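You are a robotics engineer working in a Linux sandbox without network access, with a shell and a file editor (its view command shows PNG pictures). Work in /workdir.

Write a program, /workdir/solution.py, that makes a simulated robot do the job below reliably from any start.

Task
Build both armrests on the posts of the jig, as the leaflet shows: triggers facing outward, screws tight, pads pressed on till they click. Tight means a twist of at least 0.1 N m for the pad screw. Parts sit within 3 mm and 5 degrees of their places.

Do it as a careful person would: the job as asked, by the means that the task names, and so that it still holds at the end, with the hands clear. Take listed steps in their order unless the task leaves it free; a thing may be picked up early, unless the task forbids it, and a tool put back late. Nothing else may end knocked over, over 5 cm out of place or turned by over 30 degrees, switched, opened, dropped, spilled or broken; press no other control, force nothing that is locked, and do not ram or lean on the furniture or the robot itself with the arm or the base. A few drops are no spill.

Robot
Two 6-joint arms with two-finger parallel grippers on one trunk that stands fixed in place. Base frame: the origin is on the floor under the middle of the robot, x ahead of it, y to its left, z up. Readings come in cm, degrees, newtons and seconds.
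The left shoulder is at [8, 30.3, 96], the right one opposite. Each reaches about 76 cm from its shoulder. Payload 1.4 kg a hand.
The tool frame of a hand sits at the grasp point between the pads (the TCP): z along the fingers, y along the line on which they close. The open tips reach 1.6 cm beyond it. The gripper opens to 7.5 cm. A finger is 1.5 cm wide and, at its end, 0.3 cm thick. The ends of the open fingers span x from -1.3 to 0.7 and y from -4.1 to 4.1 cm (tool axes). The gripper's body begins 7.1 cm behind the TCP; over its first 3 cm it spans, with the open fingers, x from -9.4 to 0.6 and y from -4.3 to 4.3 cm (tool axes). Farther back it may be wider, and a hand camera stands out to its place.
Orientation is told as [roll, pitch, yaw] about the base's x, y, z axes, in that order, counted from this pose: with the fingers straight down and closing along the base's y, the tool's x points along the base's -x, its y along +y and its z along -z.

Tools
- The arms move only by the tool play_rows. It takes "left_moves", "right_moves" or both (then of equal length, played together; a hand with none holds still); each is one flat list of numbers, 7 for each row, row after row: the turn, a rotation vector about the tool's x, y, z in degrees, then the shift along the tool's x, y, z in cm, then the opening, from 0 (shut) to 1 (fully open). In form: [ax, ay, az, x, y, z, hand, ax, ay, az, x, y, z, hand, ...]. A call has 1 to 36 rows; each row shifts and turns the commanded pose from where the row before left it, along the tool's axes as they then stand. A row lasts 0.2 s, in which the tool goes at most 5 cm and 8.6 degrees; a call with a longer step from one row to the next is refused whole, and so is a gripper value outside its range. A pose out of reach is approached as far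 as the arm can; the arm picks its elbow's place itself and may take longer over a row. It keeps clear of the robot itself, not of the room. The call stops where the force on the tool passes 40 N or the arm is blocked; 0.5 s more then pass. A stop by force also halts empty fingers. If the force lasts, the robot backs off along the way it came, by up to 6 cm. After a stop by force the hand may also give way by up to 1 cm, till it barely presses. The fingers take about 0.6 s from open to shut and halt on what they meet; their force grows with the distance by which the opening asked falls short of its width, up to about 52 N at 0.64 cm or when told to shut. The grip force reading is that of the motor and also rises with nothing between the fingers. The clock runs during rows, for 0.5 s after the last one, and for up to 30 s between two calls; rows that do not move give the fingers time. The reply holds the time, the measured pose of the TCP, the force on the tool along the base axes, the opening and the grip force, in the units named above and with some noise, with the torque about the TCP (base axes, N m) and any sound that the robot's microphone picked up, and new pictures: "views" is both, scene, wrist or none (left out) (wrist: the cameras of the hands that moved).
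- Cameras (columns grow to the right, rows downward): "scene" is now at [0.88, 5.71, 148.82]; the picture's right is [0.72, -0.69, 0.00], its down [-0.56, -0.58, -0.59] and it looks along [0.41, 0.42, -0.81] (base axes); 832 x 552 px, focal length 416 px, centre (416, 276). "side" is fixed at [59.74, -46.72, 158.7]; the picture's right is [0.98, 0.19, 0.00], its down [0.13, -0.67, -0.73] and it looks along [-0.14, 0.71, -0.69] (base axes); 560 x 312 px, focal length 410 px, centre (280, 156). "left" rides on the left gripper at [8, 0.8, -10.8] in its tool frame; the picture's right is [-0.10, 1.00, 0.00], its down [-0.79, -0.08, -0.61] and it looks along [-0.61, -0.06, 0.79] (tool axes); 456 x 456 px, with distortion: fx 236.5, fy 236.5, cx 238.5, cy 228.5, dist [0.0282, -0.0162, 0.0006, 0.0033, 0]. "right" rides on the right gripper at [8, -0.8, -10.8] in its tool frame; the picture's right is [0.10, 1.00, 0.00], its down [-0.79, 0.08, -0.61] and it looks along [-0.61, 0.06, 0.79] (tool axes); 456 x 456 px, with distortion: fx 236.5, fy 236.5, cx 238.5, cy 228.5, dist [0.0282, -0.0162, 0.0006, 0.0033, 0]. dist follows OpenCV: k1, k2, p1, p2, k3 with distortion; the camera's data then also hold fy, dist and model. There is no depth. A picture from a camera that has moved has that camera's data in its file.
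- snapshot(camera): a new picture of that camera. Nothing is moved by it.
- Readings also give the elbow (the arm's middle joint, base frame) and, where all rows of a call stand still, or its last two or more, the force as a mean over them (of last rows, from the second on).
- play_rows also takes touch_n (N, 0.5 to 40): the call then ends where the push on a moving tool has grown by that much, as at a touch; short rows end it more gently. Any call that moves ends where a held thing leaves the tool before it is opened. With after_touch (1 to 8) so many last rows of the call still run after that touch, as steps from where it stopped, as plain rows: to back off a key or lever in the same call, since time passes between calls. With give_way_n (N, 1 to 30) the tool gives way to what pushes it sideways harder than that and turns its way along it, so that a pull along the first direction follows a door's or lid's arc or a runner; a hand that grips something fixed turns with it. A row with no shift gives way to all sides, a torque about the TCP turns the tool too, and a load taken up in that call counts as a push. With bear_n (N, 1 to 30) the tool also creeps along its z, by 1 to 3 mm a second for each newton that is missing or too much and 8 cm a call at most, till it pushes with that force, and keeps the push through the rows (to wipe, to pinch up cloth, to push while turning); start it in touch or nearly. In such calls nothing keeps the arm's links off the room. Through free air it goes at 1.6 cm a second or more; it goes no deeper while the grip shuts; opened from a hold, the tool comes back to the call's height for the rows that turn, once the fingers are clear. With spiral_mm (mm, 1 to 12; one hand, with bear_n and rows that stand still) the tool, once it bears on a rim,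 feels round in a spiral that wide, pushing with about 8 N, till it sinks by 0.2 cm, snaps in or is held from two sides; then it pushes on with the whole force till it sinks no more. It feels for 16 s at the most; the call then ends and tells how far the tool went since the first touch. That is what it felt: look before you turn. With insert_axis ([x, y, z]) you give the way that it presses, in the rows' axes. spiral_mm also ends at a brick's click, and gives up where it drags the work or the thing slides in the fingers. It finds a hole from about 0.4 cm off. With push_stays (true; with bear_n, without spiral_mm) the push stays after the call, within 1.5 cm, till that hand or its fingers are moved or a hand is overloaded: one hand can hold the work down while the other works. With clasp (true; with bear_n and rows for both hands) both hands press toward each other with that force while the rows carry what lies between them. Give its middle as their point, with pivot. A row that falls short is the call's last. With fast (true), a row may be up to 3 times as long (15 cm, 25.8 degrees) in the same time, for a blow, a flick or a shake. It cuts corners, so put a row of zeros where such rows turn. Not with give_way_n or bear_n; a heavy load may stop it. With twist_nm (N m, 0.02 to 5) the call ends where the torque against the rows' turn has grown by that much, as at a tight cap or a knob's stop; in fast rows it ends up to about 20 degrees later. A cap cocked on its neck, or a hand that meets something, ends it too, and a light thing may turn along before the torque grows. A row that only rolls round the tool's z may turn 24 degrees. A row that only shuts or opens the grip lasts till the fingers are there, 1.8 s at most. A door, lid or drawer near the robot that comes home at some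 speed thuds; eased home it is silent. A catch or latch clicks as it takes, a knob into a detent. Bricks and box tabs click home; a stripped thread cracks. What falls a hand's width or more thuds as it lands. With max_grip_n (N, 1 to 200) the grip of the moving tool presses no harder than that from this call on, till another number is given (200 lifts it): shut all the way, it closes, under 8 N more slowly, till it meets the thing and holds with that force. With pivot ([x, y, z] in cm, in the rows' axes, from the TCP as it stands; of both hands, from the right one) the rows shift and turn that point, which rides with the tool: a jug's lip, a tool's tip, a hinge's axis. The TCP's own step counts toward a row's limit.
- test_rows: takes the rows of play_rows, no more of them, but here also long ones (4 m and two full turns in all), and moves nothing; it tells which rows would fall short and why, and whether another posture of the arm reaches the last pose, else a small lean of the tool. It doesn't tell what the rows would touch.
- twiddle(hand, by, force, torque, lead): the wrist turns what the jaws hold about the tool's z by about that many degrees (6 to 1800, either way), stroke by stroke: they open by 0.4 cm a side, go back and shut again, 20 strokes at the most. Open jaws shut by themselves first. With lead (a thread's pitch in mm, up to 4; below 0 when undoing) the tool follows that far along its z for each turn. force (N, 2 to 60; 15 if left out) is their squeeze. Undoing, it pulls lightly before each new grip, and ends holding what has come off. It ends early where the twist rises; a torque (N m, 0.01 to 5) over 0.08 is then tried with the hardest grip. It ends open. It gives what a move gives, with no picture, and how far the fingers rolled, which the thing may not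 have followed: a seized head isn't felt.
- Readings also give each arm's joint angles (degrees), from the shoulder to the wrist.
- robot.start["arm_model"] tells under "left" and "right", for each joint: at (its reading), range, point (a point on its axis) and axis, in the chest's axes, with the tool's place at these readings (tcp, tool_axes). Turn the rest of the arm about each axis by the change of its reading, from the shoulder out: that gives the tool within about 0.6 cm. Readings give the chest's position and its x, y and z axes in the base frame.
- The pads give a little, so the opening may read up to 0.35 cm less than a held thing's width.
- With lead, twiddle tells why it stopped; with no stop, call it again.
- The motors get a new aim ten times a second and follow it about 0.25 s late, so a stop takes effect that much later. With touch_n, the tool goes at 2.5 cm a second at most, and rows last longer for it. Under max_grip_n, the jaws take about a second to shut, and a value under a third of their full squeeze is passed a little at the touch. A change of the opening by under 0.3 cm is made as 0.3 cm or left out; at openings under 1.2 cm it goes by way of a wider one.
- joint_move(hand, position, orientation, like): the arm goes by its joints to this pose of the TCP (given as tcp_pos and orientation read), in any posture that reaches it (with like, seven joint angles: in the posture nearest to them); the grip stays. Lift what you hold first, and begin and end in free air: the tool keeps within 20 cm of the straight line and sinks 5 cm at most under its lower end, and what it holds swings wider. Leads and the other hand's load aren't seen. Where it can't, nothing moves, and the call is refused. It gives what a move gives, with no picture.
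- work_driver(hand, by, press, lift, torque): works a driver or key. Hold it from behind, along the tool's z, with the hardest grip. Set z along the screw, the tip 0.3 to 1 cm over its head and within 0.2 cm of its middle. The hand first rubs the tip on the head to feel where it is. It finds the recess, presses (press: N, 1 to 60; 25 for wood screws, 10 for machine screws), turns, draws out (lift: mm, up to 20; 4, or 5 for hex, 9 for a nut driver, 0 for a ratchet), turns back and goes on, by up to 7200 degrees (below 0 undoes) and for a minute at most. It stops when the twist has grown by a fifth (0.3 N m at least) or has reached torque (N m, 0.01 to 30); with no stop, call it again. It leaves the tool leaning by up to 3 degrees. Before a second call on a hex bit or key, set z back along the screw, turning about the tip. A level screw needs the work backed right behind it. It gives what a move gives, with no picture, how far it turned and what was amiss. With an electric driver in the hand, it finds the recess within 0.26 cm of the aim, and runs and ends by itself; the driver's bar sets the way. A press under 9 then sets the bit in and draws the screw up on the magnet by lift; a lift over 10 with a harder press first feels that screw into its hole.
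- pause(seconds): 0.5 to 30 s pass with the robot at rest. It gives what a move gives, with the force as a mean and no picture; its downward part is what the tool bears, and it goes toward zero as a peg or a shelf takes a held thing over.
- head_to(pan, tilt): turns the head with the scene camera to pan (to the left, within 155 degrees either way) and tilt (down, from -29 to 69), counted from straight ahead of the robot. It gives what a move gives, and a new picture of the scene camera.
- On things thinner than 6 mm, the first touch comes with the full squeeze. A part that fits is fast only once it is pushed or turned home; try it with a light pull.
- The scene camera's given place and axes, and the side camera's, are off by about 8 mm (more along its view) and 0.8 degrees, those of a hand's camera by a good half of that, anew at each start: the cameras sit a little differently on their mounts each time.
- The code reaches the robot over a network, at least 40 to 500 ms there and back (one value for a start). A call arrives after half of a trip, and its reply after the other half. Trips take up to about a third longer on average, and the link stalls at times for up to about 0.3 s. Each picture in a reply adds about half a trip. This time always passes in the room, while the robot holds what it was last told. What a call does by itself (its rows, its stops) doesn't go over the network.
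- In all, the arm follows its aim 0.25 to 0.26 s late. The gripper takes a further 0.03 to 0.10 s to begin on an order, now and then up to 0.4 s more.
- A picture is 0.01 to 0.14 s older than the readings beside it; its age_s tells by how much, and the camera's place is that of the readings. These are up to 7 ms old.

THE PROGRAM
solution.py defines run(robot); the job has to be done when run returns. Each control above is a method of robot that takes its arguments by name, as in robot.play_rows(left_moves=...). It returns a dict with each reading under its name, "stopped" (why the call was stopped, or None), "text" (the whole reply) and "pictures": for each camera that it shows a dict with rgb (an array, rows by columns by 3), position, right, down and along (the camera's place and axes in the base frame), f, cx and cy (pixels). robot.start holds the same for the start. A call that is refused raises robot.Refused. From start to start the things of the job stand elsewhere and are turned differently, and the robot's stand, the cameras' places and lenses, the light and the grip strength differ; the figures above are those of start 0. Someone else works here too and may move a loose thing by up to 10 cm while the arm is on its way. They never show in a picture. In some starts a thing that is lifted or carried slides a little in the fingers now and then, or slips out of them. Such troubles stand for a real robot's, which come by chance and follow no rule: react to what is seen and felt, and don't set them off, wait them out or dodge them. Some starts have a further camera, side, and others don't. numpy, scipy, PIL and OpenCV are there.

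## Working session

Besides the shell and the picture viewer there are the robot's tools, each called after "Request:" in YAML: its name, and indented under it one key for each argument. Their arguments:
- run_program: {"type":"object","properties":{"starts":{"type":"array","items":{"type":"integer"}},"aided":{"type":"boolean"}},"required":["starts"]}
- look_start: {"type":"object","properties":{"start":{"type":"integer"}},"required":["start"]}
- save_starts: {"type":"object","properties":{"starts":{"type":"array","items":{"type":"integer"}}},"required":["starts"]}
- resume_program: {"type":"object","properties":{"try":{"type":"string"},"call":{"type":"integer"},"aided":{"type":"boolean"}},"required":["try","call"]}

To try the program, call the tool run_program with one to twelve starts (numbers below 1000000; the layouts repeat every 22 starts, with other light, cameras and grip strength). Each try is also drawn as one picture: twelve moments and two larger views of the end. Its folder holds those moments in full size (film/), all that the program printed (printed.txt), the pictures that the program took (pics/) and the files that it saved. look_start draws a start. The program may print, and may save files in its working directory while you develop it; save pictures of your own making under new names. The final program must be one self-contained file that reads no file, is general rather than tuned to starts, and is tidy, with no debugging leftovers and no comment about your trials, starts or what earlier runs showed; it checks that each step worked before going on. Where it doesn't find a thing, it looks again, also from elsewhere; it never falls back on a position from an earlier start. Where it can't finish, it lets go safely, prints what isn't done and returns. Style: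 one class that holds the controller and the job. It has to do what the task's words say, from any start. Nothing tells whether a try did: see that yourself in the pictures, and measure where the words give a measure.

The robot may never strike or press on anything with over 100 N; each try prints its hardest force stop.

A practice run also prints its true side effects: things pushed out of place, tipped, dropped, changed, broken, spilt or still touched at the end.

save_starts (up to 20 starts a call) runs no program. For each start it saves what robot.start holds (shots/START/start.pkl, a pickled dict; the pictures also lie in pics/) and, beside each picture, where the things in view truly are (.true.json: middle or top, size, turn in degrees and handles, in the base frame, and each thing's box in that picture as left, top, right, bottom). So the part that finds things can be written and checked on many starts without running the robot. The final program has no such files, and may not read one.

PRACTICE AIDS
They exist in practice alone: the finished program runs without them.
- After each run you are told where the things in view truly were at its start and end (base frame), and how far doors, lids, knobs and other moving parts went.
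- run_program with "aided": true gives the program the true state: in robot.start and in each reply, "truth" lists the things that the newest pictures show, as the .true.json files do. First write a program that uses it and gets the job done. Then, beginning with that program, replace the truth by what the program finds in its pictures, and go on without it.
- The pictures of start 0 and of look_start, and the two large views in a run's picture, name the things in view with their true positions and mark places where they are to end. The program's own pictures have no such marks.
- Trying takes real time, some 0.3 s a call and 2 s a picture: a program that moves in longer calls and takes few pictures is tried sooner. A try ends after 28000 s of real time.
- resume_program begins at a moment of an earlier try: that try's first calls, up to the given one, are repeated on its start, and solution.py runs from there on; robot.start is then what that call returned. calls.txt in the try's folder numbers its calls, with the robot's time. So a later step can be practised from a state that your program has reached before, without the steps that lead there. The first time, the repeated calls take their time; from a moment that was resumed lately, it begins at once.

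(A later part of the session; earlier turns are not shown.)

```bash
cd /workdir && cat src/d_look.py src/b4_detect.py
```

```text
    # ------------------------------------------------------------ looking

    def robot_bodies(self):
        """Both arms as they stand now; returns the hands by name, and all parts that can hide something."""
        hands, parts = {}, []
        for arm in self.arms.values():
            poses = link_poses(arm, self.joints(arm))
            hand = hands[arm.name] = body('palm', poses[3], sigma=HAND_DOUBT)
            parts += [hand, body('camera', np.eye(4), hand)] + finger_bodies(hand, arm.width)
            parts += [body(kind, pose) for kind, pose in zip(('upper arm', 'forearm', 'wrist'), poses)]
        return hands, parts

    def views(self, *arms):
        """What the cameras of these hands see now."""
        hands, parts = self.robot_bodies()
        found = []
        for arm in arms:
            picture = self.reply['pictures'].get(arm.name) or self.call('snapshot', camera=arm.name)['pictures'][arm.name]
            hand = hands[arm.name]
            view = make_view(picture, body('block', arm.mount, hand), [p for p in parts if p.kind != 'camera' or p.parent is not hand])
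            view.hand, view.hands, view.arm = hand, hands, arm
            found.append(view)
        return found

    def head_view(self, pan, tilt):
        picture = self.call('head_to', pan=float(pan), tilt=float(tilt))['pictures']['scene']
        return make_view(picture, body('block', picture_pose(picture)), self.robot_bodies()[1])

    def viewpoints(self, arm, target, near, far, gap=2.0, clear=True, count=3000):
        """Joint angles from which the hand's camera looks at a point, and the ways from the point to the camera."""
        random = self.random.uniform
        outward = np.degrees(np.arctan2(target[1] - 30 * arm.side, target[0] - 6))
        tools = (rot(Z, outward + random(-50, 50, count)) @ rot(Y, random(-85, 30, count)) @ rot(X, random(-45, 45, count))
                 @ FINGERS_DOWN @ rot(Z, random(-110, 110, count)))
        rays = unit(np.c_[random(-0.25, 0.25, count), random(-0.5, -0.3, count), np.ones(count)]) * random(near, far, (count, 1))
        cameras = tools @ arm.mount
        tools[:, :3, 3] = target - cameras[:, :3, 3] - (cameras[:, :3, :3] @ rays[..., None])[..., 0]
        q = inverse(arm, tools)
        q = q[joint_room(q) > 2]
        eyes = (forward(arm, q) @ arm.mount)[:, :3, 3]
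        if clear:
            hands, parts = self.robot_bodies()
            partner = [(part, 0.2) for part in parts if hands[self.other(arm).name] in lineage(part)]
            free = ~hidden(eyes, target, partner + [(thing, -0.05) for thing in self.things if thing.kind not in SHINY])
            q, eyes = q[free], eyes[free]
        q, eyes = q[:450], eyes[:450]
        gaps = [self.clearance(arm, q[k:k + 150], max(arm.width, arm.opening)) for k in range(0, len(q), 150)]
        free = np.concatenate(gaps + [[]]) > gap
        return q[free], eyes[free] - target

    def go_and_look(self, arm, goal):
        self.travel(arm, goal, hold=3, views='wrist')
        return self.views(arm)[0]

    def trust(self, arm, hand):
        """Till its next long move, reckon the arm's pose from where a fit has found its hand."""
        arm.base = world(hand) @ inv(hand.pose) @ arm.base

    def park(self, *arms):
        for arm in arms:
            if abs(self.joints(arm) - PARKED).max() > 8:
                self.travel(arm, PARKED)

    # ------------------------------------------------------------ the bench

    def find_jig(self, view):
        """The jig in a picture, starting from its red clamp; None if it isn't there."""
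        best, least = None, 0.6
        for spots in patches(view, (view.colour[..., 0] > 0.7) & (view.colour[..., 1] > -0.2), 40, TABLE + 2.5):
            centre = spots.mean(0)
            _, spread, axes = np.linalg.svd(spots - centre, full_matrices=False)
            length, width = spread[:2] * np.sqrt(12 / len(spots))
            if 5 < length < 12 and 1.5 < width < 4.5 and norm(centre[:2]) < 95:
                ahead = axes[0] * np.sign(axes[0] @ centre)
                jig = body('jig', flat(*centre[:2], np.degrees(np.arctan2(ahead[1], ahead[0]))), sigma=[2, 2, 2, 3, 3, 6])
                seen, share = fit([(view, jig)], [jig], (10, 8, 6, 4, 3, 2, 2), 6)[0]
                if seen > 150 and share > least:
                    best, least = jig, share
        return best

    def set_up(self):
        """Find the jig and the driver, and note what stands round the working area."""
        self.things = [zone(np.eye(4), (10, 100, -100, 100, 0, TABLE + 10))]
        self.park(*self.arms.values())
        pan, tilt = self.robot.start['head pan, tilt']
        for turn in (0, 25, -25, 50, -50):
            view = self.head_view(pan + turn, tilt)
            jig = self.find_jig(view)
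            if jig:
                break
        else:
            raise Trouble('the jig was not found')
        eye, seen = world(view.camera)[:3, 3], world(jig)
        centre = eye + (seen[:3, 3] - eye) * (TABLE - eye[2]) / (seen[2, 3] - eye[2])
        self.jig = body('jig', flat(*centre[:2], yaw_of(seen)))
        self.things += [self.jig, zone(self.jig.pose, *SURROUNDINGS)]
        self.find_driver()
        self.calibrate()
        del self.things[0]

    def overview(self):
        """The head camera's view of the working area, set true by the jig."""
        self.park(*self.arms.values())
        x, y = self.jig.pose[:2, 3]
        view = self.head_view(np.degrees(np.arctan2(y, x)) + self.random.uniform(-6, 6), 55)
        view.camera.sigma = 0.8
        fit([(view, self.jig)], self.things, (8, 6, 4, 3, 2, 2), 8)
        accept(view.camera)
        view.camera.sigma = None
        return view

    def find_driver(self):
        for _ in range(3):
            view = self.overview()
            for spots in patches(view, (view.colour[..., 1] > 0.55) & (view.colour[..., 0] < 0), 150, TABLE + 17.5):
                if norm(spots.mean(0) - self.jig.pose[:3, 3]) < 45:
                    foot = body('block', flat(*spots.mean(0)[:2], yaw_of(self.jig.pose)), sigma=[2, 2, 0.05, 0.1, 0.1, 2])
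                    pair = [body('driver', DRIVER_STOWED, foot), body('holder', np.eye(4), foot)]
                    if fit([(view, item) for item in pair], pair, (8, 6, 4, 3, 2, 2), 5)[:, 1].min() > 0.6:
                        self.driver, self.holder = (body(item.kind, world(item)) for item in pair)
                        self.things += [self.driver, self.holder]
                        return
        raise Trouble('the electric driver was not found')

    # ------------------------------------------------------------ calibration

    def calibrate(self):
        """Learn where the arms and their cameras truly are, from pictures of the jig and of the fingers."""
        records, guess = [], np.zeros(len(CALIBRATION_DOUBT))
        for arm in self.arms.values():
            self.park(self.other(arm))
            options, rays = self.viewpoints(arm, apply(self.jig.pose, [-3, 0, 3]), 22, 40, 3)
            rays, novelty, taken, fingers = unit(rays), 0, 0, []
            for opening in (7.5, 6, 4.5, 3.2) * 4:
                k = np.argmax((novelty if taken else rays[:, 2]) - 0.0015 * norm(options - self.joints(arm)))
                change = np.minimum(norm(rays - rays[k]), 0.6) + 0.003 * np.minimum(norm(options - options[k]), 100)
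                novelty = np.minimum(novelty, change) if taken else change
                arm.opening = opening
                view = self.go_and_look(arm, inverse(arm, forward(Record(side=arm.side, base=arm.base), options[k])))
                if len(fingers) < 4:
                    fingers.append((view, arm.width))
                    self.place_camera(arm, fingers)
                jig = self.sight_jig(view)
                if jig:
                    records.append(Record(arm=arm, read=arm.read, slack=arm.slack / arm.backlash.clip(1e-6), seen=inv(world(view.camera)) @ world(jig),
                                          weight=np.linalg.cholesky(np.linalg.inv(jig.covariance + np.diag(VIEW_NOISE) ** 2)).T))
                    guess = self.solve_calibration(records, guess)
                    taken += 1
                else:
                    rays[k, 2] = -9
                if taken == 10:
                    break
            if taken < 5:
                raise Trouble('the %s camera could not be calibrated' % arm.name)

    def place_camera(self, arm, pictures):
        """Find where a hand's camera sits from pictures of its fingers, given as (view, opening)."""
        results = []
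        for x, y in sorted(itertools.product((0, -0.6, 0.6), repeat=2), key=norm):
            camera = body('block', arm.given_mount @ shift(x, y), sigma=[0.4, 0.4, 0.7, 0.3, 0.3, 0.3])
            views = [Record(**{**vars(view), 'camera': camera, 'robot_parts': finger_bodies(None, width)}) for view, width in pictures]
            share = fit([(view, finger) for view in views for finger in view.robot_parts[:2]], [], (6, 4, 3, 2, 2), 6)[:, 1].mean()
            results.append((share, world(camera)))
            if share > 0.9:
                break
        arm.given_mount = max(results, key=first)[1]
        self.note('camera', len(results), max(results, key=first)[0], arm.given_mount[:3, 3])

    def sight_jig(self, view):
        """The jig as a hand's camera sees it, though the camera's pose be some degrees off; None if it can't be made out."""
        clamp, nudge = apply(self.jig.pose, [0, 0, 2.3]), np.zeros(3)
        red = patches(view, (view.colour[..., 0] > 0.7) & (view.colour[..., 1] > -0.2), 150, clamp[2])
        red = [spots for spots in red if norm(spots.mean(0) - clamp) < 7]
        if red:
            nudge = np.vstack(red).mean(0) - clamp
        for offset, turn, slide in ((0, 0, 8), (1, 0, 10), (1, 4, 10), (1, -4, 10), (1, 0, 20), (1, 8, 14), (1, -8, 14)):
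            jig = body('jig', shift(*offset * nudge) @ self.jig.pose @ rot(Z, turn), sigma=[2, 2, 2, 4, 4, 4])
            seen, share = fit([(view, jig)], [jig], (10, 8, 6, 4, 3, 2, 2), slide)[0]
            if seen > 150 and share > 0.72:
                return jig
        return None

    def solve_calibration(self, records, guess):
        """Fit joint offsets, shoulders and camera mounts so that all sightings put the jig in one place."""
        def models(x):
            away = self.jig.pose @ inv(self.jig.pose @ flat(*x[:3], 0))
            for arm, p in zip(self.arms.values(), x[3:].reshape(2, -1)):
                yield arm, Record(side=arm.side, offset=p[:6], base=away @ arm.nominal.base @ from_step(SHOULDER_SAG + p[6:12]),
                                  mount=arm.given_mount @ from_step(p[12:18]), backlash=BACKLASH + [p[18], 0, 0, 0, 0, 0])

        def misses(x):
            found = [x / CALIBRATION_DOUBT]
            for arm, model in models(x):
                own = [(r.read + model.offset + r.slack * model.backlash, r.seen, r.weight) for r in records if r.arm is arm]
                if own:
                    q, seen, weights = map(np.array, zip(*own))
                    found.append((weights @ to_step(inv(self.jig.pose) @ forward(model, q) @ model.mount @ seen)[..., None]).ravel())
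            return np.concatenate(found)

        best = least_squares(misses, guess, loss='soft_l1', f_scale=2, x_scale=CALIBRATION_DOUBT, max_nfev=15).x
        for arm, model in models(best):
            vars(arm).update(vars(model), usual_base=model.base, backlash=abs(model.backlash))
        return best

    # ------------------------------------------------------------ loose parts

    def loose(self, kind):
        return [thing for thing in self.things if thing.kind == kind and thing.loose]

    def take_stock(self, view, centre, reach):
        """Bring the list of loose parts up to date with what a view shows round a place."""
        view.hand.sigma = None
        eye = world(view.camera)[:3, 3]
        earlier = [thing for thing in self.things if thing.loose and norm(thing.pose[:2, 3] - centre[:2]) < reach]
        known = [thing for thing in self.things if thing not in earlier]
        for kind in LOOKS:
            for score, pose in detect(view, kind, known, centre, reach, 4 + 4 * (kind in SHINY), 9):
                distance = norm(pose[:3, 3] - eye)
                place = apply(inv(self.jig.pose), pose[:3, 3])
                if not (WORKING_AREA[0] < place[:2]).all() or not (place[:2] < WORKING_AREA[1]).all():
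                    continue
                if kind in SHINY and distance > 32:
                    good = score > (0.15 if kind == 'screw' else 0.25)
                elif score > 0.25:
                    pose, share = recognise(view, kind, pose, known)
                    good = share > 0.68 and score + share > 1.15
                else:
                    good = False
                if good:
                    twin = min((t for t in earlier if t.kind == kind), key=lambda t: norm(t.pose[:2, 3] - pose[:2, 3]), default=None)
                    if twin is None or norm(twin.pose[:2, 3] - pose[:2, 3]) > (1.8 if kind in SHINY else 4):
                        twin = body(kind, pose)
                        twin.loose, twin.distance = True, np.inf
                        self.things.append(twin)
                    else:
                        earlier.remove(twin)
                    if distance < max(twin.distance, PARTS[kind].distance + 6):
                        twin.pose, twin.distance, twin.score = pose, distance, score
                    known.append(twin)
                    if kind not in SHINY or distance < 32:
                        twin.view = view
        blockers = [(item, 0.5) for item in known + view.robot_parts]
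        for thing in earlier:
            middle = apply(thing.pose, [PARTS[thing.kind].middle])
            uv = project(view, middle)[0]
            in_view = (uv > 30).all() and (uv < np.array(view.rgb.shape[1::-1]) - 30).all() and not hidden(middle, eye, blockers)[0]
            if in_view and norm(middle[0] - eye) < (max(thing.distance + 10, 32) if thing.kind in SHINY else 150):
                self.things.remove(thing)
        view.hand.sigma = HAND_DOUBT

    def survey(self):
        view = self.overview()
        view.hand = Record()
        self.take_stock(view, apply(self.jig.pose, [-5, 0, 0]), 55)

    def examine(self, place, distance):
        """Look down on a place from close by, and take stock there."""
        for extra in (0, 7, 15):
            options = []
            for arm in self.arms.values():
                if not arm.held:
                    q, rays = self.viewpoints(arm, place, distance - 3 + extra, distance + 3 + extra)
                    merits = np.minimum(unit(rays)[:, 2], 0.93) + 0.1 * np.sign(place[1]) * arm.side - 0.0007 * norm(q - self.joints(arm))
                    options += [(merit + self.random.uniform(0, 0.05), arm, goal) for merit, goal in zip(merits, q)]
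            if options and (max(options, key=first)[0] > 0.5 or extra == 15):
                _, arm, goal = max(options, key=first)
                self.park(self.other(arm))
                arm.opening = FULL_OPENING
                view = self.go_and_look(arm, goal)
                self.take_stock(view, place, 13)
                return view
        return None


# ---------------------------------------------------------------- finding loose parts

# Colour against the mat, its spread, and the cell size (cm) at which a part is searched for.
LOOKS = {
    'pad': ([0.16, 0.13, -1.15], [0.05, 0.06, 0.4], 0.5),
    'column': ([0.16, 0.13, -0.95], [0.05, 0.06, 0.5], 0.4),
    'plate': ([0.21, -0.1, 0.05], [0.045, 0.08, 0.55], 0.3),
    'trigger': ([0.72, -0.43, -0.5], [0.17, 0.22, 0.6], 0.2),
    'screw': ([0.21, -0.14, -0.2], [0.06, 0.07, 0.7], 0.1),
    'spring': ([0.15, 0.06, -0.3], [0.05, 0.06, 0.9], 0.1),
}


def likeness(colour, kind):
    """How much of each colour is that of a part; small parts are seen blended with the mat."""
    mean, spread = np.float32(LOOKS[kind][:2])
    share = np.clip(colour[..., :1] / mean[0], 0, 1) if kind in SHINY else np.float32([1])
    return share[..., 0] / (1 + (((colour - share * mean) / spread) ** 2).sum(-1) ** 2 / 25)


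def silhouettes(view, items, margin):
    mask = np.zeros(view.rgb.shape[:2], np.uint8)
    for item in items:
        local = inv(world(view.camera)) @ world(item)
        for part in MODELS[item.kind]:
            corners = apply(local, part.points)
            if corners[:, 2].min() > 1:
                cv2.fillConvexPoly(mask, cv2.convexHull(pixels(view, corners).round().astype(np.int32)), 1)
    return cv2.dilate(mask, np.ones((2 * margin + 1,) * 2))


def stencil(kind, pose, eye, middle, cell, half):
    """Weights that favour a part's silhouette, as the eye sees it on a level plane, and those of a band round it."""
    mask = np.zeros((2 * half + 1,) * 2, np.uint8)
    for part in MODELS[kind]:
        rays = apply(pose, part.points) - eye
        corners = (eye + rays * (middle[2] - eye[2]) / np.minimum(rays[:, 2:], -1) - middle)[:, :2] / cell + half
        cv2.fillConvexPoly(mask, cv2.convexHull((16 * corners).round().astype(np.int32)), 1, shift=4)
    band = cv2.dilate(mask, cv2.getStructuringElement(cv2.MORPH_ELLIPSE, (9, 9))) - cv2.dilate(mask, np.ones((3, 3)))
    return np.float32(mask / mask.sum()), np.float32(band / max(band.sum(), 1))


def detect(view, kind, known, centre, reach, count, rests=1):
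    """The likeliest poses of a kind of part on the table near a place, as (score, pose), best first."""
    cell, eye = LOOKS[kind][2], world(view.camera)[:3, 3]
    corners = np.vstack([part.points for part in MODELS[kind]])
    size = np.ptp(corners, axis=0)
    height = TABLE + (0.4 if kind == 'screw' else size[2] / 2)
    half = int(0.75 * size.max() / cell) + 6
    steps = np.arange(-int(reach / cell) - 2 * half, int(reach / cell) + 2 * half + 1) * cell
    spots = np.dstack([*np.meshgrid(centre[0] + steps, centre[1] + steps), np.full((len(steps),) * 2, height)])
    uv = project(view, spots.reshape(-1, 3)).reshape(len(steps), -1, 2).astype(np.float32)
    covered = silhouettes(view, known + view.robot_parts, 2) > 0
    alike = likeness(view.colour, kind)
    busy = np.maximum(alike, (0.9 if kind in SHINY else 0.5) * np.clip(view.colour[..., 0] / 0.15, 0, 1))
    alike, busy = (cv2.remap(np.float32(np.where(covered, 0.15, layer)), uv, None, cv2.INTER_LINEAR, borderValue=0.15)
                   for layer in (alike, busy))
    width = np.sqrt(size.min() * size.max()) / cell
    blobs = cv2.GaussianBlur(alike, (0, 0), 0.3 * width) - cv2.GaussianBlur(busy, (0, 0), 0.9 * width)
    blobs[norm(spots[..., :2] - centre[:2]) > reach] = 0

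    def match(at, rest, yaw, slack):
        window = tuple(slice(k - half - slack, k + half + slack + 1) for k in at)
        inside, band = stencil(kind, flat(*spots[at][:2], yaw) @ rest, eye, spots[at], cell, half)
        scores = cv2.matchTemplate(alike[window], inside, cv2.TM_CCORR) - cv2.matchTemplate(busy[window], band, cv2.TM_CCORR)
        _, score, _, place = cv2.minMaxLoc(scores)
        return score, (at[0] + place[1] - slack, at[1] + place[0] - slack), rest, yaw

    found = []
    for _ in range(count):
        seed = np.unravel_index(blobs.argmax(), blobs.shape)
        if blobs[seed] < 0.06:
            break
        best = max((match(seed, rest, yaw, half // 2) for rest, period in RESTS[kind][:rests] for yaw in range(0, period, 12)), key=first)
        for turn in (6, 3, 2):
            best = max((match(best[1], best[2], best[3] + k * turn, half // 6) for k in (-2, -1, 0, 1, 2)), key=first)
        found.append((best[0], flat(*spots[best[1]][:2], best[3]) @ best[2]))
        blobs[norm(spots - spots[seed]) < 0.6 * size.min() + 0.3] = 0
        blobs[(abs(apply(inv(found[-1][1]), spots)[..., :2]) < size[:2] / 2 + 0.2 * size.max() + 0.4).all(-1)
              & (norm(spots[..., :2] - found[-1][1][:2, 3]) < size.max())] = 0
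    found.sort(key=first, reverse=True)
    return [(score, pose) for k, (score, pose) in enumerate(found)
            if all(norm(pose[:2, 3] - better[:2, 3]) > 0.8 * size.min() + 0.3 for _, better in found[:k])]


def loosened(kind, pose, sigma, pivot=None, parent=None):
    """A body that a fit may shift and turn about a pivot."""
    pivot = pose if pivot is None else pivot
    return body(kind, inv(pivot) @ pose, body('block', pivot, parent, sigma))


def resting(kind, pose, spread=0.6, turn=6):
    """A body that may slide and turn on the table."""
    part = loosened(kind, pose, [spread, spread, 0.04, 0.15, 0.15, turn], shift(*pose[:3, 3]))
    part.loose = True
    return part


def brightness(view, pose, points):
    uv = project(view, apply(pose, points)).astype(np.float32)
    return cv2.remap(view.colour[..., 2], uv[None], None, cv2.INTER_LINEAR, borderMode=cv2.BORDER_REPLICATE)[0]


def turned_right(view, kind, pose):
    """Of a pose and its half turn, the one in which a column's slot or a trigger's cup lies where the picture has it."""
    def evidence(option):
        if kind == 'column':
            gap, wall = ([[x, y, 8.4] for x in (1.35, 1.5, 1.65) for y in ys] for ys in (np.linspace(-0.5, 0.5, 5), (-2, -1.6, 1.6, 2)))
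        else:
            gap, wall = disc(-1.35, 0, 1.45, 0.35), disc(-1.35, 0, 1.45, 0.9)
        return abs(brightness(view, option, gap) - np.median(brightness(view, option, wall))).mean()

    return max(pose, pose @ rot(Z, 180), key=evidence) if kind in ('column', 'trigger') else pose


def recognise(view, kind, pose, known):
    """Fit a part's outline from a rough pose; returns the pose, and the share of the outline that lies on edges."""
    part = resting(kind, turned_right(view, kind, pose), turn=20 if kind == 'screw' else 6)
    seen, share = fit([(view, part)], known + [part], (3, 3, 2, 2) if kind in SHINY else (6, 5, 4, 3, 2, 2), 3)[0]
    return turned_right(view, kind, world(part)), share * (seen > 10)


def patches(view, mask, least, height):
    """For each patch of at least so many pixels in a mask, where its rays meet a level plane."""
    _, labels, stats, _ = cv2.connectedComponentsWithStats(mask.astype(np.uint8))
    return [on_plane(view, np.argwhere(labels == k)[:, ::-1], height) for k in np.nonzero(stats[1:, 4] >= least)[0] + 1]


def zone(pose, *boxes):
    """Room that the arms keep out of."""
    item = body('block', pose)
    item.boxes = boxes
    return item
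```

```bash
cd /workdir && cat src/b2_models.py src/b3_vision.py
```

```text
# ---------------------------------------------------------------- how things look: lists of convex pieces

def prism(x0, x1, y0, y1, z0, z1, corner=0.0, bevel=0.0):
    """Corners of a box with rounded upright edges and rounded rims."""
    arc = np.radians(np.linspace(0, 90, 6 if corner > 0.5 else 4 if corner else 1))
    rims = [(bevel * (1 - np.sin(a)), bevel * (1 - np.cos(a))) for a in np.radians([0, 30, 60, 90] if bevel else [0])]
    return np.array([[(x1 if sx > 0 else x0) - sx * (corner - (corner - inset) * np.cos(a)),
                      (y1 if sy > 0 else y0) - sy * (corner - (corner - inset) * np.sin(a)), z]
                     for rise, inset in rims for z in (z0 + rise, z1 - rise)
                     for sx in (1, -1) for sy in (1, -1) for a in arc])


def disc(x, y, z, radius):
    a = np.linspace(0, 2 * np.pi, 24, endpoint=False)
    return np.c_[x + radius * np.cos(a), y + radius * np.sin(a), np.full(24, z)]


def rod(x, y, z0, z1, radius, top_radius=None):
    return np.vstack([disc(x, y, z0, radius), disc(x, y, z1, top_radius or radius)])


def piece(*corners, outline=True, solid=True):
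    """A convex solid, or a flat mark on one. Solids hide what lies behind them."""
    points = np.vstack(corners)
    solid = solid and np.linalg.svd(points - points.mean(0), compute_uv=False)[2] > 1e-6
    planes = np.unique(ConvexHull(points).equations.round(4), axis=0) if solid else None
    centre = (points.min(0) + points.max(0)) / 2
    return Record(points=points, planes=planes, outline=outline, centre=centre, radius=norm(points - centre).max())


def slab(x0, x1, y0, y1, z0, z1, corner=0.0):
    """A box whose top face shows against its sides."""
    return [piece(prism(x0, x1, y0, y1, z0, z1, corner)), piece(prism(x0, x1, y0, y1, z1, z1, corner))]


def post_pieces(side):
    top = prism(-1.61, 1.61, 6.29, 7.71, 9.5, 9.5) * [1, side, 1]
    holes = [piece(disc(0, z, 7.92 * side, 0.22)[:, [0, 2, 1]]) for z in np.linspace(3.96, 8.38, 5)]
    return [piece(prism(-1.8, 1.8, 6.1, 7.91, 1.96, 9.04) * [1, side, 1], top), piece(top)] + holes


def column_pieces():
    walls = [(-1.89, 1.89, 1.22, 4.79, 6, 8.4), (1.13, 1.89, 0.74, 1.3, 6, 8.4), (-1.89, -1.13, -0.1, 1.3, 6, 8.4), (-1.89, 1.89, -0.1, 1.3, 6, 6.8)]
    return ([piece(prism(-1.5, 1.5, -2.39, 2.39, 0, 6, 0.2)), piece(prism(-1.89, 1.89, -4.79, 4.79, 6, 8.4), solid=False),
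             piece(prism(-1.13, 1.13, -1.22, 1.22, 8.4, 8.4)), piece(disc(0, 3.6, 8.4, 0.31)), piece(disc(0, -3.6, 8.4, 0.31))]
            + [piece(prism(*wall) * [1, side, 1], outline=False) for wall in walls for side in (1, -1)])


def finger_pieces():
    levels = [np.array([[0.61, 0, z], [0.61, thick, z], [back, inner, z], [back, inner + 0.26, z]])
              for z, thick, back, inner in [(1.47, 0.25, -0.43, 0), (1.14, 0.34, -0.8, 0), (-0.06, 0.55, -1.76, 0),
                                            (-1.26, 0.75, -2.87, 0.07), (-2.46, 1.23, -4.16, 0.19)]]
    return [piece(upper, lower, outline='rim') for upper, lower in zip(levels, levels[1:])]


SHINY = ('spring', 'screw')
MODELS = {
    'jig': (slab(-6, 6, -12.5, 12.5, 0.1, 1.35) + slab(-4, 4, -1.17, 1.17, 2.2, 2.65) + slab(-14.03, -11.02, -8, 8, 0, 1.55)
            + [piece(prism(-2.15, 2.15, -7.9, 7.9, 1.5, 1.96)), piece(prism(-5.73, -4.46, -2.27, 2.27, 1.5, 1.5))]
            + [piece(disc(x, y, 1.47, 0.39)) for x in (-4.8, 4.8) for y in (-11.32, 11.32)]
            + [piece(disc(x, 0, 2.65, 0.39)) for x in (-3.1, 3.1)]
            + [piece(disc(-12.52, y, 1.55, 0.28)) for y in (-5.4, -1.8, 1.8, 5.4)] + post_pieces(1) + post_pieces(-1)),
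    'column': column_pieces(),
    'trigger': slab(-2.43, -0.28, -1.19, 1.19, 0, 1.45) + [
        piece(prism(-0.28, 0.92, -0.68, 0.68, 0, 1.45)), piece(prism(0.92, 2.43, -1.18, 1.18, 0, 1.45, 0.25, 0.25)),
        piece(disc(-1.35, 0, 1.45, 0.65))],
    'spring': [piece(rod(0, 0, 0, 1.82, 0.59))],
    'plate': [piece(prism(-1.98, 1.98, -7, 7, 0, 0.2)), piece(prism(-1.98, -1.78, -7, 7, 0, 1.08)), piece(prism(1.78, 1.98, -7, 7, 0, 1.08)),
              piece(disc(0, 0, 0.2, 0.72)), piece(disc(0, 3.6, 0.2, 0.41)), piece(disc(0, -3.6, 0.2, 0.41))],
    'screw': [piece(rod(0, 0, 0, 0.32, 0.47), disc(0, 0, 0.44, 0.2), outline='rim'),
              piece(rod(0, 0, -1.25, 0, 0.245), disc(0, 0, -1.4, 0.13), outline='rim')],
    'pad': [piece(prism(-2.78, 2.78, -9.98, 9.98, -0.25, 2.69, 1.82, 0.62))],
    'driver': [piece(prism(-2.03, 2.03, -2.05, 2.05, 11.4, 22, 0.58, 0.56)), piece(rod(0, 0, 8.6, 9.72, 0.82, 1.41), disc(0, 0, 11.4, 1.41)),
               piece(rod(0, 0, 0.7, 8.6, 0.31), disc(0, 0, 0, 0.08)), piece(prism(-2.92, -0.5, -0.37, 0.37, 9.93, 10.77))],
    'holder': slab(-3.24, 3.7, -13.71, 5.22, 0, 7.04) + [piece(disc(0, 0, 7.04, 0.37)), piece(rod(0, -8.5, 7.5, 19.6, 1.5), outline=False)],
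    'block': [],
    'finger': finger_pieces(),
    'finger base': [piece(prism(-4.2, 0.7, 0, 1.3, -2.6, -2.6), prism(-7.4, 0.7, 0, 2.3, -4.6, -4.6), outline=False),
                    piece(prism(-9.6, 0.8, 0, 2.5, -6.4, -4.6), outline=False)],
    'palm': [piece(prism(-9.7, 0.9, -4.6, 4.6, -8.8, -5.2), outline=False), piece(rod(-4.4, 0, -20, -8.8, 3.2), outline=False)],
    'camera': [piece(prism(7, 10.4, -2.2, 2.2, -13.7, -10.3), outline=False), piece(prism(-2, 8, -1, 1, -12.7, -11.5), outline=False)],
    'upper arm': [piece(prism(-4.5, 4.5, -5.5, 5.5, -4, 31), outline=False)],
    'forearm': [piece(prism(-10, 0, -5, 5, -3, 8), prism(-9.5, -2.5, -4.5, 4.5, 8, 28), outline=False)],
    'wrist': [piece(prism(-4, 7, -4.5, 4.5, -3, 11), outline=False)],
}


# ---------------------------------------------------------------- fitting models to pictures

def body(kind, pose, parent=None, sigma=None):
    """Something with a pose, given in its parent's frame; sigma says how far a fit may shift and turn it."""
    return Record(kind=kind, pose=pose, parent=parent, sigma=sigma, step=np.zeros(6), loose=False)


def world(item):
    pose = item.pose @ from_step(item.step) if item.step.any() else item.pose
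    return pose if item.parent is None else world(item.parent) @ pose


def lineage(item):
    return [] if item is None else [item] + lineage(item.parent)


def finger_bodies(hand, opening):
    return [body(kind, np.diag([1, side, 1, 1]) @ shift(y=opening / 2), hand) for kind in ('finger', 'finger base') for side in (1, -1)]


def picture_pose(picture):
    u, _, vt = np.linalg.svd(np.array([picture['right'], picture['down'], picture['along']], float).T)
    pose = shift(*picture['position'])
    pose[:3, :3] = u @ vt
    return pose


def against_mat(rgb):
    """Logarithms of red by green, blue by green and green, counted from the colour of the mat."""
    red, green, blue = np.moveaxis(np.log(rgb + 8), 2, 0)
    colour = np.dstack([red - green, blue - green, green])
    some = colour[::4, ::4].reshape(-1, 3)
    some = some[(abs(some - [-0.21, -0.12, 5]) < [0.14, 0.17, 0.9]).all(1)]
    if len(some) < 50:
        return colour - np.float32([-0.17, -0.15, 5])
    return colour - np.median(some[abs(some[:, 0] - np.percentile(some[:, 0], 35)) < 0.03], axis=0)


def make_view(picture, camera, robot_parts):
    rgb = cv2.GaussianBlur(picture['rgb'].astype(np.float32), (0, 0), 0.6)
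    grey = rgb.mean(2, keepdims=True)
    tint = (rgb[..., 0] - rgb[..., 1]) / (rgb[..., 0] + rgb[..., 1] + 25)
    return Record(rgb=rgb, image=2.5 * (rgb - grey) + 0.58 * grey, tint=tint, colour=against_mat(rgb),
                  camera=camera, robot_parts=robot_parts,
                  focal=np.array([picture['f'], picture.get('fy', picture['f'])]),
                  centre=np.array([picture['cx'], picture['cy']]), dist=np.array(picture.get('dist', np.zeros(5))))


def distort(view, xy):
    k, x, y = view.dist, xy[..., 0], xy[..., 1]
    r = np.minimum(x * x + y * y, 2.5)
    gain = 1 + r * (k[0] + r * (k[1] + r * k[4]))
    return np.stack([x * gain + 2 * k[2] * x * y + k[3] * (r + 2 * x * x), y * gain + k[2] * (r + 2 * y * y) + 2 * k[3] * x * y], -1)


def pixels(view, points):
    """Pixels of points that are given in the camera's frame."""
    return distort(view, points[..., :2] / np.maximum(points[..., 2:], 1e-3)) * view.focal + view.centre


def project(view, points):
    return pixels(view, apply(inv(world(view.camera)), points))


def on_plane(view, uv, height):
    """Where the rays through pixels meet a level plane."""
    xy = seen = (np.asarray(uv, float) - view.centre) / view.focal
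    for _ in range(4):
        xy = xy + seen - distort(view, xy)
    eye = world(view.camera)
    rays = xy @ eye[:3, :2].T + eye[:3, 2]
    return eye[:3, 3] + rays * (height - eye[2, 3]) / np.minimum(rays[..., 2:], -1e-3)


def hidden(points, eye, blockers):
    """Which points a solid piece hides from the eye; blockers are pairs of a body and a margin."""
    blocked = np.zeros(len(points), bool)
    for item, margin in blockers:
        frame = inv(world(item))
        start = apply(frame, points)
        ray = apply(frame, eye) - start
        length = norm(ray)
        ray /= length[:, None]
        for part in MODELS[item.kind]:
            if part.planes is not None:
                along = np.clip(((part.centre - start) * ray).sum(1), 0, length)
                near = np.nonzero(~blocked & (norm(start + ray * along[:, None] - part.centre) < part.radius + 0.3))[0]
                if len(near):
                    rate = ray[near] @ part.planes[:, :3].T + 1e-9
                    meet = (margin - part.planes[:, 3] - start[near] @ part.planes[:, :3].T) / rate
                    enter = np.where(rate < 0, meet, 0).max(1)
                    leave = np.where(rate > 0, meet, np.inf).min(1)
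                    blocked[near] = (leave > np.maximum(enter, 0.1)) & (enter < length[near])
    return blocked


def outline_points(view, item, others):
    """Points along the visible outlines of a body's pieces, with the outward normals in the picture."""
    eye, pose = world(view.camera), world(item)
    local = inv(eye) @ pose
    points, normals, sources, shadows = [np.zeros((0, 3))], [np.zeros((0, 2))], [np.zeros((0, 4))], []
    for index, part in enumerate(MODELS[item.kind]):
        corners = apply(local, part.points)
        if not part.outline or corners[:, 2].min() < 1.5:
            continue
        flat_corners = corners[:, :2] / corners[:, 2:] * view.focal
        ring = cv2.convexHull(flat_corners.astype(np.float32), returnPoints=False)[:, 0]
        ring = np.r_[ring, ring[0]]
        sides = np.diff(flat_corners[ring], axis=0)
        if part.outline == 'rim':
            shadows.append((index, flat_corners[ring[:-1]], unit(sides)[:, ::-1] * [1, -1]))
        ends = np.r_[0, np.cumsum(norm(sides))]
        if ends[-1] < 12:
            continue
        count = int(np.clip(ends[-1] / 3, 8, 6 * np.sqrt(ends[-1])))
        at = (np.arange(count) + 0.5) * ends[-1] / count
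        before, k, after = (np.searchsorted(ends, (at + d) % ends[-1], 'right') - 1 for d in (-1.2, 0, 1.2))
        smooth = (unit(sides[before]) * unit(sides[after])).sum(1) > 0.55
        share = ((at - ends[k]) / (ends[k + 1] - ends[k]))[:, None]
        points.append((part.points[ring[k]] * (1 - share) + part.points[ring[k + 1]] * share)[smooth])
        normals.append((unit(sides[k])[:, ::-1] * [1, -1])[smooth])
        sources.append(np.c_[np.full(count, index), ring[k], ring[k + 1], share][smooth])
    points, normals, sources = map(np.vstack, (points, normals, sources))
    seen = apply(local, points)
    uv = pixels(view, seen)
    keep = (uv > 2).all(1) & (uv < np.array(view.rgb.shape[1::-1]) - 3).all(1)
    outside = seen[:, :2] / seen[:, 2:] * view.focal + normals
    for _, corners, outward in shadows:
        keep &= ~np.isin(sources[:, 0], [index for index, *_ in shadows]) | (((outside[:, None] - corners) * outward).sum(2).max(1) > 0)
    blockers = [(other, -0.04) for other in others] + [(part, -0.04 if part is item else 0.1) for part in view.robot_parts]
    keep[keep] = ~hidden(apply(pose, points[keep]), eye[:3, 3], blockers)
    return points[keep], normals[keep], uv[keep], sources[keep]


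def edge_profiles(image, uv, normals, reach):
    """Edge strength along each normal, in steps of half a pixel from -reach to reach."""
    offsets = np.arange(-2 * reach - 1, 2 * reach + 2) / 2
    lines = uv[:, None] + normals[:, None] * offsets[:, None]
    across = normals[:, None, ::-1] * [1, -1]
    colours = sum(cv2.remap(image, (lines + side * across).astype(np.float32), None, cv2.INTER_LINEAR,
                            borderMode=cv2.BORDER_REPLICATE) for side in (-0.8, 0, 0.8)) / 3
    change = colours[:, 2:] - colours[:, :-2]
    return 4 * abs(change) if image.ndim == 2 else norm(change) / (colours.mean((1, 2))[:, None] + 30)


def edge_strength(view, item, uv, normals, reach):
    """Shiny things go by their tint where they lie on the mat, and elsewhere by their outermost edge."""
    if item.kind not in SHINY:
        return edge_profiles(view.image, uv, normals, reach)
    if world(item)[2, 3] < TABLE + 0.62 and item.loose:
        return edge_profiles(view.tint, uv, normals, reach)
    wide = edge_profiles(view.image, uv, normals, reach + 3)
    peaks = np.where((wide >= np.roll(wide, 1, 1)) & (wide >= np.roll(wide, -1, 1)), wide, 0)
    outer = np.max([np.roll(peaks, -k, 1) for k in range(3, 7)], 0)
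    return (wide * np.where(outer > np.maximum(0.05, 0.3 * wide), 0.15, 1))[:, 6:-6]


def find_edges(view, item, uv, normals, reach, slide):
    """Offsets along the normals to the nearest clear edges, and their weights. Slide lets the outline move as a whole first."""
    strength = edge_strength(view, item, uv, normals, reach + slide)
    offsets = np.arange(strength.shape[1]) / 2 - reach - slide
    clear = np.minimum(strength, 0.08 + 0.15 * strength)
    rows, expected = np.arange(len(uv)), np.zeros(len(uv))
    if slide:
        moves = np.array([m for m in itertools.product(np.arange(-slide, slide + 0.5), repeat=2) if np.hypot(*m) <= slide])
        scores = clear[rows, np.rint(2 * (moves @ normals.T + reach + slide)).astype(int)].mean(1)
        expected = normals @ moves[(scores * (1 - 0.1 * norm(moves) / slide)).argmax()]
    peak = (strength[:, 1:-1] >= strength[:, :-2]) & (strength[:, 1:-1] >= strength[:, 2:])
    distance = (offsets[1:-1] - expected[:, None]) / reach
    score = peak * clear[:, 1:-1] * np.exp(-1.4 * distance ** 2) * (abs(distance) <= 1)
    k = score.argmax(1) + 1
    a, b, c = strength[rows, k - 1], strength[rows, k], strength[rows, k + 1]
    found = offsets[k] + 0.5 * np.clip((a - c) / (2 * (a - 2 * b + c) - 1e-9), -0.5, 0.5)
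    return found, np.where(score.max(1) > 0, np.clip((b - 0.02) / 0.08, 0, 1), 0)


def edge_slopes(view, spots, normals):
    """For points on an outline, how many pixels it moves along its normal for each cm that the point moves."""
    eye = world(view.camera)
    seen = apply(inv(eye), spots)
    return np.c_[normals, -(normals * seen[:, :2]).sum(1) / seen[:, 2]] * view.focal[0] / seen[:, 2:] @ eye[:3, :3].T


def information(view, item, others):
    """How well a view tells the shifts and turns of a body, along the body's own axes."""
    points, normals, _, _ = outline_points(view, item, others)
    slopes = edge_slopes(view, apply(world(item), points), normals) @ world(item)[:3, :3]
    jacobian = np.c_[slopes, np.radians(np.cross(points, slopes))]
    jacobian -= jacobian.sum(0) / (len(points) + 6)
    return jacobian.T @ jacobian / (0.4 + len(points) / 100)


def fit(sightings, others, reaches=(4, 3, 2, 2), slide=0):
    """Move the free bodies till the outlines of each (view, body) pair lie on edges. Leaves each one's covariance.

    Returns for each pair how many outline points are in view and the share of them that lies on an edge."""
    free = []
    for view, item in sightings:
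        free += [b for b in lineage(view.camera) + lineage(item) if b.sigma is not None and not any(b is f for f in free)]
    prior = np.concatenate([np.broadcast_to(b.sigma, 6) for b in free] + [np.zeros(0)]) ** -2.0
    for stage, reach in enumerate(reaches):
        measured = []
        for view, item in sightings:
            points, normals, uv, _ = outline_points(view, item, others)
            found, weights = find_edges(view, item, uv, normals, reach, slide * (stage == 0)) if len(uv) else (np.zeros(0),) * 2
            measured.append((points, normals, (uv * normals).sum(1) + found, weights))
        for repeat in range(3):
            normal_matrix = np.diag(prior)
            pull = prior * np.concatenate([b.step for b in free] + [np.zeros(0)])
            results = []
            for (view, item), (points, normals, targets, weights) in zip(sightings, measured):
                spots = apply(world(item), points)
                miss = (project(view, spots) * normals).sum(1) - targets
                slope = edge_slopes(view, spots, normals)
                jacobian = np.zeros((len(miss), len(prior)))
                for k, b in enumerate(free):
                    sign = any(b is p for p in lineage(item)) - any(b is p for p in lineage(view.camera))
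                    if sign:
                        frame = world(b)
                        jacobian[:, 6 * k:6 * k + 3] = sign * slope @ frame[:3, :3]
                        jacobian[:, 6 * k + 3:6 * k + 6] = sign * np.radians(np.cross(spots - frame[:3, 3], slope)) @ frame[:3, :3]
                scale = 0.25 * reach + (slide if stage == repeat == 0 else 0)
                w = weights / (1 + (miss / scale) ** 2) / 0.6 ** 2
                # Blur and glare widen or narrow a whole outline a little; that says nothing of its distance.
                swell = w @ jacobian / (w.sum() + 0.25 ** -2)
                normal_matrix += jacobian.T @ (jacobian * w[:, None]) - np.outer(w @ jacobian, swell)
                pull += jacobian.T @ (w * miss) - swell * (w @ miss)
                results.append((len(miss), ((abs(miss) < 1) * (weights > 0.15)).sum() / max(len(miss), 1)))
            covariance = np.linalg.inv(normal_matrix)
            for k, (b, change) in enumerate(zip(free, (covariance @ pull).reshape(-1, 6))):
                b.step = b.step - change
                b.covariance = covariance[6 * k:6 * k + 6, 6 * k:6 * k + 6]
    return np.array(results)


def accept(item):
    """Take a fitted step over into a body's pose."""
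    item.pose, item.step = item.pose @ from_step(item.step), np.zeros(6)
```

```bash
cd /workdir && ./nt.sh 036 settle 200; ls runs/036_start14 runs/036_start14/pics | head -40; cat ov.py; python3 ov.py 036 2 405; cp v/a.png v/b.png
```

```text
404 move screw left 4.47 True [44 41 124 0.91 123 -115] [22 42 80 17 91 2.09]
405 pre-grasp 18.00 0.44 [0.06 0.12 0.00 -0.00 0.00 0.06] [-0.08 0.07 -0.04 -0.03 -0.04 -0.01]
405 Traceback (most recent call last):
  File "/workdir/x5.py", line 9, in run
    thing,seat=D.mount('screw',D.seats('screw',post));post.parts['screw',hole]=thing
               ~~~~~~~^^^^^^^^^^^^^^^^^^^^^^^^^^^^^^^
  File "/tmp/SRC.py", line 1582, in mount
    self.pick(thing, move)
    ~~~~~~~~~^^^^^^^^^^^^^
  File "/tmp/SRC.py", line 1413, in pick
    raise Trouble('the %s is no longer where it was' % kind)
devb.Trouble: the screw is no longer where it was

405 CHECKPOINT fail t=918 real=11
405 END t=918 real=11 cpu=2
runs/036_start14:
calls.txt
film
film.png
log.pkl
notes.txt
o405_pre-grasp_0.jpg
o405_pre-grasp_1.jpg
pics
printed.txt
solution.py
state_fail.pkl

runs/036_start14/pics:
463_left.json
463_left.png
465_left.json
465_left.png
466_left.json
466_left.png
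import sys,glob,cv2
from vis0 import tile
# ov.py run cols pattern...
run=sorted(glob.glob('runs/%s*'%sys.argv[1]))[-1];F=[f for p in sys.argv[3:] for f in sorted(glob.glob(f'{run}/o{p}*.jpg'))]
tile([cv2.imread(f) for f in F],int(sys.argv[2]),labels=[f.split('/')[-1][1:-4] for f in F])
```

View /workdir/v/b.png

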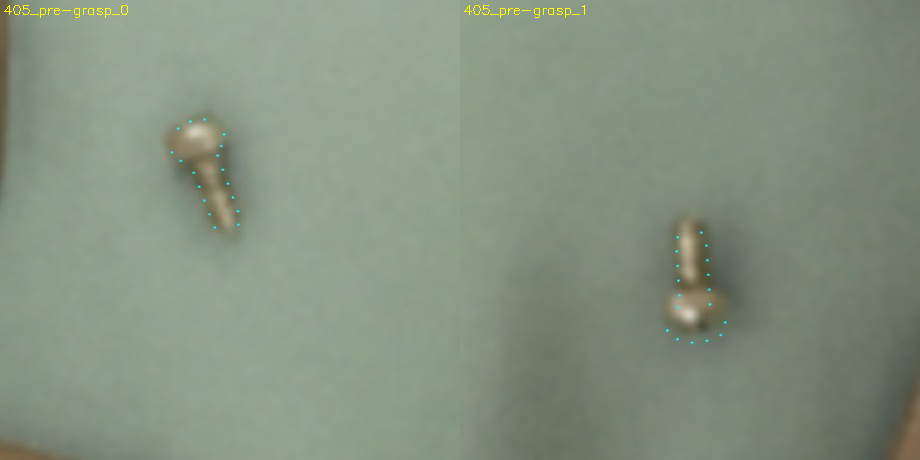

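```bash
cd /workdir && python3 - <<'E'
from ed import *
between('f_job.py',"        part = resting(kind, thing.pose, 0.3, 3)\n","        goal = thing.pose @ move.grasp\n","""        others = [t for t in self.things if t is not thing]
        options = []
        for pose in [thing.pose] + [pose for _, pose in detect(view, kind, others, thing.pose[:3, 3], 1.5, int(kind in SHINY), 9)]:
            part = resting(kind, shift(*(pose - thing.pose)[:2, 3]) @ thing.pose, 0.5, 3)
            view.hand.step = np.zeros(6)
            share = fit([(view, part)], others + [part], (4, 3, 2, 2), 5)[0, 1]
            options.append((share, world(part), view.hand.step))
        share, pose, view.hand.step = max(options, key=first)
        self.note('pre-grasp', [round(o[0],2) for o in options], pose[:3,3]-thing.pose[:3,3], view.hand.step, pictures=[(view, [body(kind, pose)])])
        if share < 0.5:
            self.things.remove(thing)
            raise Trouble('the %s is no longer where it was' % kind)
        thing.pose = pose
        self.trust(arm, view.hand)
""")
E
sed -i 's/^        self.checkpoint(.held.)$/        self.checkpoint("held")/' src/f_job.py; grep -n "" runs/030_start14/calls.txt | tail -2 | cut -c1-100; cat solution.py
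```

```text
401:401 896.6 s snapshot
402:402 897.2 s snapshot
import sys;sys.path.insert(0,'/workdir')
from x5 import run
```

Request:
resume_program:
  try: "030_start14"
  call: 402
  aided: true

```text
start 14: the program ran to its end; ended at 1059 s after 73 calls; force stops 0; side effects: none; picture: runs/037_start14/film.png
truly, at the start (base frame, cm): arm column middle [54.2, 31.7, 78.2], turned -125.0 degrees; height trigger middle [42.3, 20.0, 74.8], turned -30.0 degrees; trigger spring middle [31.6, 13.2, 74.9], turned 105.0 degrees; pad plate middle [57.7, 21.4, 74.5], turned -102.0 degrees; arm column middle [57.4, -16.2, 78.2], turned 69.0 degrees; height trigger middle [43.8, -16.8, 74.8], turned 89.0 degrees; trigger spring middle [41.7, -26.1, 74.9], turned -49.0 degrees; pad plate middle [54.7, -25.4, 74.5], turned -86.0 degrees; pad screw middle [66.5, 13.4, 74.4], turned -91.0 degrees; pad screw middle [43.6, 14.0, 74.4], turned 78.0 degrees; arm pad middle [55.8, 49.9, 75.4], turned -115.0 degrees; pad screw middle [38.6, -12.0, 74.4], turned -152.0 degrees; arm pad middle [40.0, -36.8, 75.4], turned 82.0 degrees; short gas lift middle [36.6, 76.5, 84.1], turned -90.0 degrees; edge strip middle [54.1, -44.0, 74.4], turned -90.0 degrees; back slat middle [55.6, -49.0, 75.4], turned 0.0 degrees
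truly, at the end (base frame, cm): arm column middle [55.6, -5.0, 81.7], turned -91.0 degrees; height trigger middle [55.6, -6.4, 85.1], turned -90.0 degrees; pad plate middle [55.6, 8.9, 86.4], turned -91.0 degrees; arm column middle [55.6, 9.0, 81.7], turned 90.0 degrees; height trigger middle [55.5, 10.3, 85.1], turned 91.0 degrees; trigger spring middle [55.5, 9.0, 85.8], turned 31.0 degrees; pad plate middle [55.7, -5.1, 86.4], turned -90.0 degrees; pad screw middle [66.5, 13.4, 74.4], turned -91.0 degrees; pad screw middle [59.2, 9.0, 86.3], turned -170.0 degrees; arm pad middle [55.8, 49.9, 75.4], turned -115.0 degrees; pad screw middle [52.0, 9.0, 86.3], turned -146.0 degrees; arm pad middle [40.0, -36.8, 75.4], turned 82.0 degrees; electric cross screwdriver middle [70.0, -13.8, 89.9], turned -90.0 degrees; leaflet middle [83.1, 18.0, 87.3], turned -82.0 degrees; cross screwdriver middle [70.0, -22.3, 84.1], turned -90.0 degrees
truly, parts that move: way bar (green end pushed in: it drives in; red: o slides from -5 (shut) to 5 (open) mm: 5 at the start, 5 to 5 on the way, 5 at the end; electric cross screwdriver shaft turns from 0 (shut) to 360 (open) degrees: 0 at the start, 0 to 0 on the way, 0 at the end
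```

```bash
cd /workdir && ./nt.sh 037 settle 190
```

```text
404 move screw left 4.42 True [44 41 124 1.54 123 -114] [22 42 80 17 91 2.09]
405 pre-grasp [np.float64(0.94), np.float64(0.94)] [0.31 0.36 -0.00] [-0.02 0.01 -0.02 0.00 -0.00 -0.01]
409 gripped [0.07 0.04 -0.04 -0.30 0.10 -0.17] 0.97 27.70
414 measured [21 0.86 6.00 0.83] [-0.02 -0.07 -0.14 -1.33 0.30 1.81] [-0.09 0.22 0.10 0.20 -0.01 -0.23] [0.11 -0.01 -0.11 -0.28 -0.30 0.08] [-0.02 0.03 0.00 -0.01 -0.13 -0.41]
419 measured [20 0.90 6.00 0.83] [0.02 -0.02 -0.02 -1.73 -0.10 1.68] [0.03 -0.01 -0.00 0.13 0.01 0.12] [0.02 -0.05 -0.04 -0.24 -0.13 0.04] [0.01 0.05 -0.00 0.06 -0.07 -0.20]
419 hover [0.02 -0.16 1.93] [2.42 -0.60 0.21]
422 measured [20 0.95 5.00 0.80] [0.03 -0.02 -0.03 -1.03 1.04 0.86] [-0.02 0.02 0.01 0.07 0.00 0.02] [0.03 -0.01 -0.03 -0.06 -0.15 0.01] [0.01 0.01 0.00 -0.05 0.03 -0.03]
422 hover [-0.01 -0.12 1.91] [2.12 0.64 2.93]
426 measured [20 0.90 5.00 0.60] [0.02 -0.01 -0.06 -0.62 1.25 0.48] [-0.00 0.05 -0.01 0.03 0.01 0.08] [0.00 -0.03 -0.06 -0.05 -0.13 -0.01] [0.01 0.01 -0.00 0.03 0.10 -0.01]
426 hover [-0.01 -0.09 1.97] [1.31 1.87 1.94]
430 measured [19 0.95 5.00 0.80] [-0.04 -0.02 0.05 -0.04 1.09 -0.22] [-0.01 -0.01 0.00 0.04 -0.08 -0.06] [0.01 -0.01 -0.00 -0.04 -0.06 0.00] [0.01 0.01 0.00 -0.04 -0.04 -0.11]
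430 hover [-0.12 -0.11 1.86] [-0.13 1.39 1.47]
431   probe 1.02 0.98 0 -0.05 1.11
431 probed [-0.04 0.00 0.88]
432   probe 0.10 0.03 0 -0.02 1.11
432 down [-0.06 -0.00 0.85]
432 CHECKPOINT held t=970 real=100
436 inspected [18 0.61 9.00 0.89] [0.06 0.00 0.05 -3.00 1.09 -0.03]
437 TRUTH screw [([59.2, 9.0, 86.3], -169.0, 0, {})]
437 CHECKPOINT screw0 t=975 real=112
440 move screw right 3.57 True [40 64 67 69 103 -33] [36 43 85 0.34 71 -14]
441 pre-grasp [np.float64(0.89), np.float64(0.89)] [-0.22 -0.07 -0.00] [-0.00 -0.01 -0.01 -0.00 0.00 0.01]
454 gripped [-0.08 0.01 0.12 -0.70 0.75 0.11] 0.97 29.70
459 measured [21 0.90 11 0.64] [0.11 -0.00 -0.01 1.20 0.42 -1.84] [0.15 -0.15 -0.09 -0.02 -0.22 0.17] [-0.03 0.02 0.08 -0.08 0.19 -0.42] [0.01 -0.11 0.02 -0.15 -0.00 0.42]
464 measured [17 0.88 10 0.70] [0.02 0.01 -0.03 0.27 0.21 -0.52] [-0.01 0.15 0.09 -0.12 -0.08 -0.05] [0.00 -0.04 -0.01 -0.02 -0.05 -0.01] [0.00 0.00 0.01 0.02 -0.07 0.28]
464 hover [0.21 0.01 1.88] [-0.59 -0.29 -1.67]
468 measured [18 0.89 10 0.90] [-0.01 0.03 -0.03 0.12 -0.67 -0.63] [-0.02 0.00 0.01 -0.02 0.11 -0.02] [0.00 -0.02 0.00 0.02 0.02 0.01] [-0.00 -0.02 -0.01 0.06 0.04 0.01]
468 hover [0.04 -0.01 1.79] [-0.84 -0.46 -2.57]
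469   probe 0.95 0.80 0 -0.20 0.99
470   probe 0.95 1.01 0.20 -0.15 0.99
470 probed [-0.05 0.09 0.77]
470 down [-0.05 0.09 0.77]
470 CHECKPOINT held t=1054 real=185
474 inspected [17 0.59 13 0.77] [0.14 -0.02 0.06 1.64 -3.90 0.29]
475 TRUTH screw [([59.2, 9.0, 86.3], -170.0, 0, {}), ([52.0, 9.0, 86.3], -146.0, 0, {})]
475 CHECKPOINT screw1 t=1058 real=193
475 END t=1058 real=193 cpu=14
```

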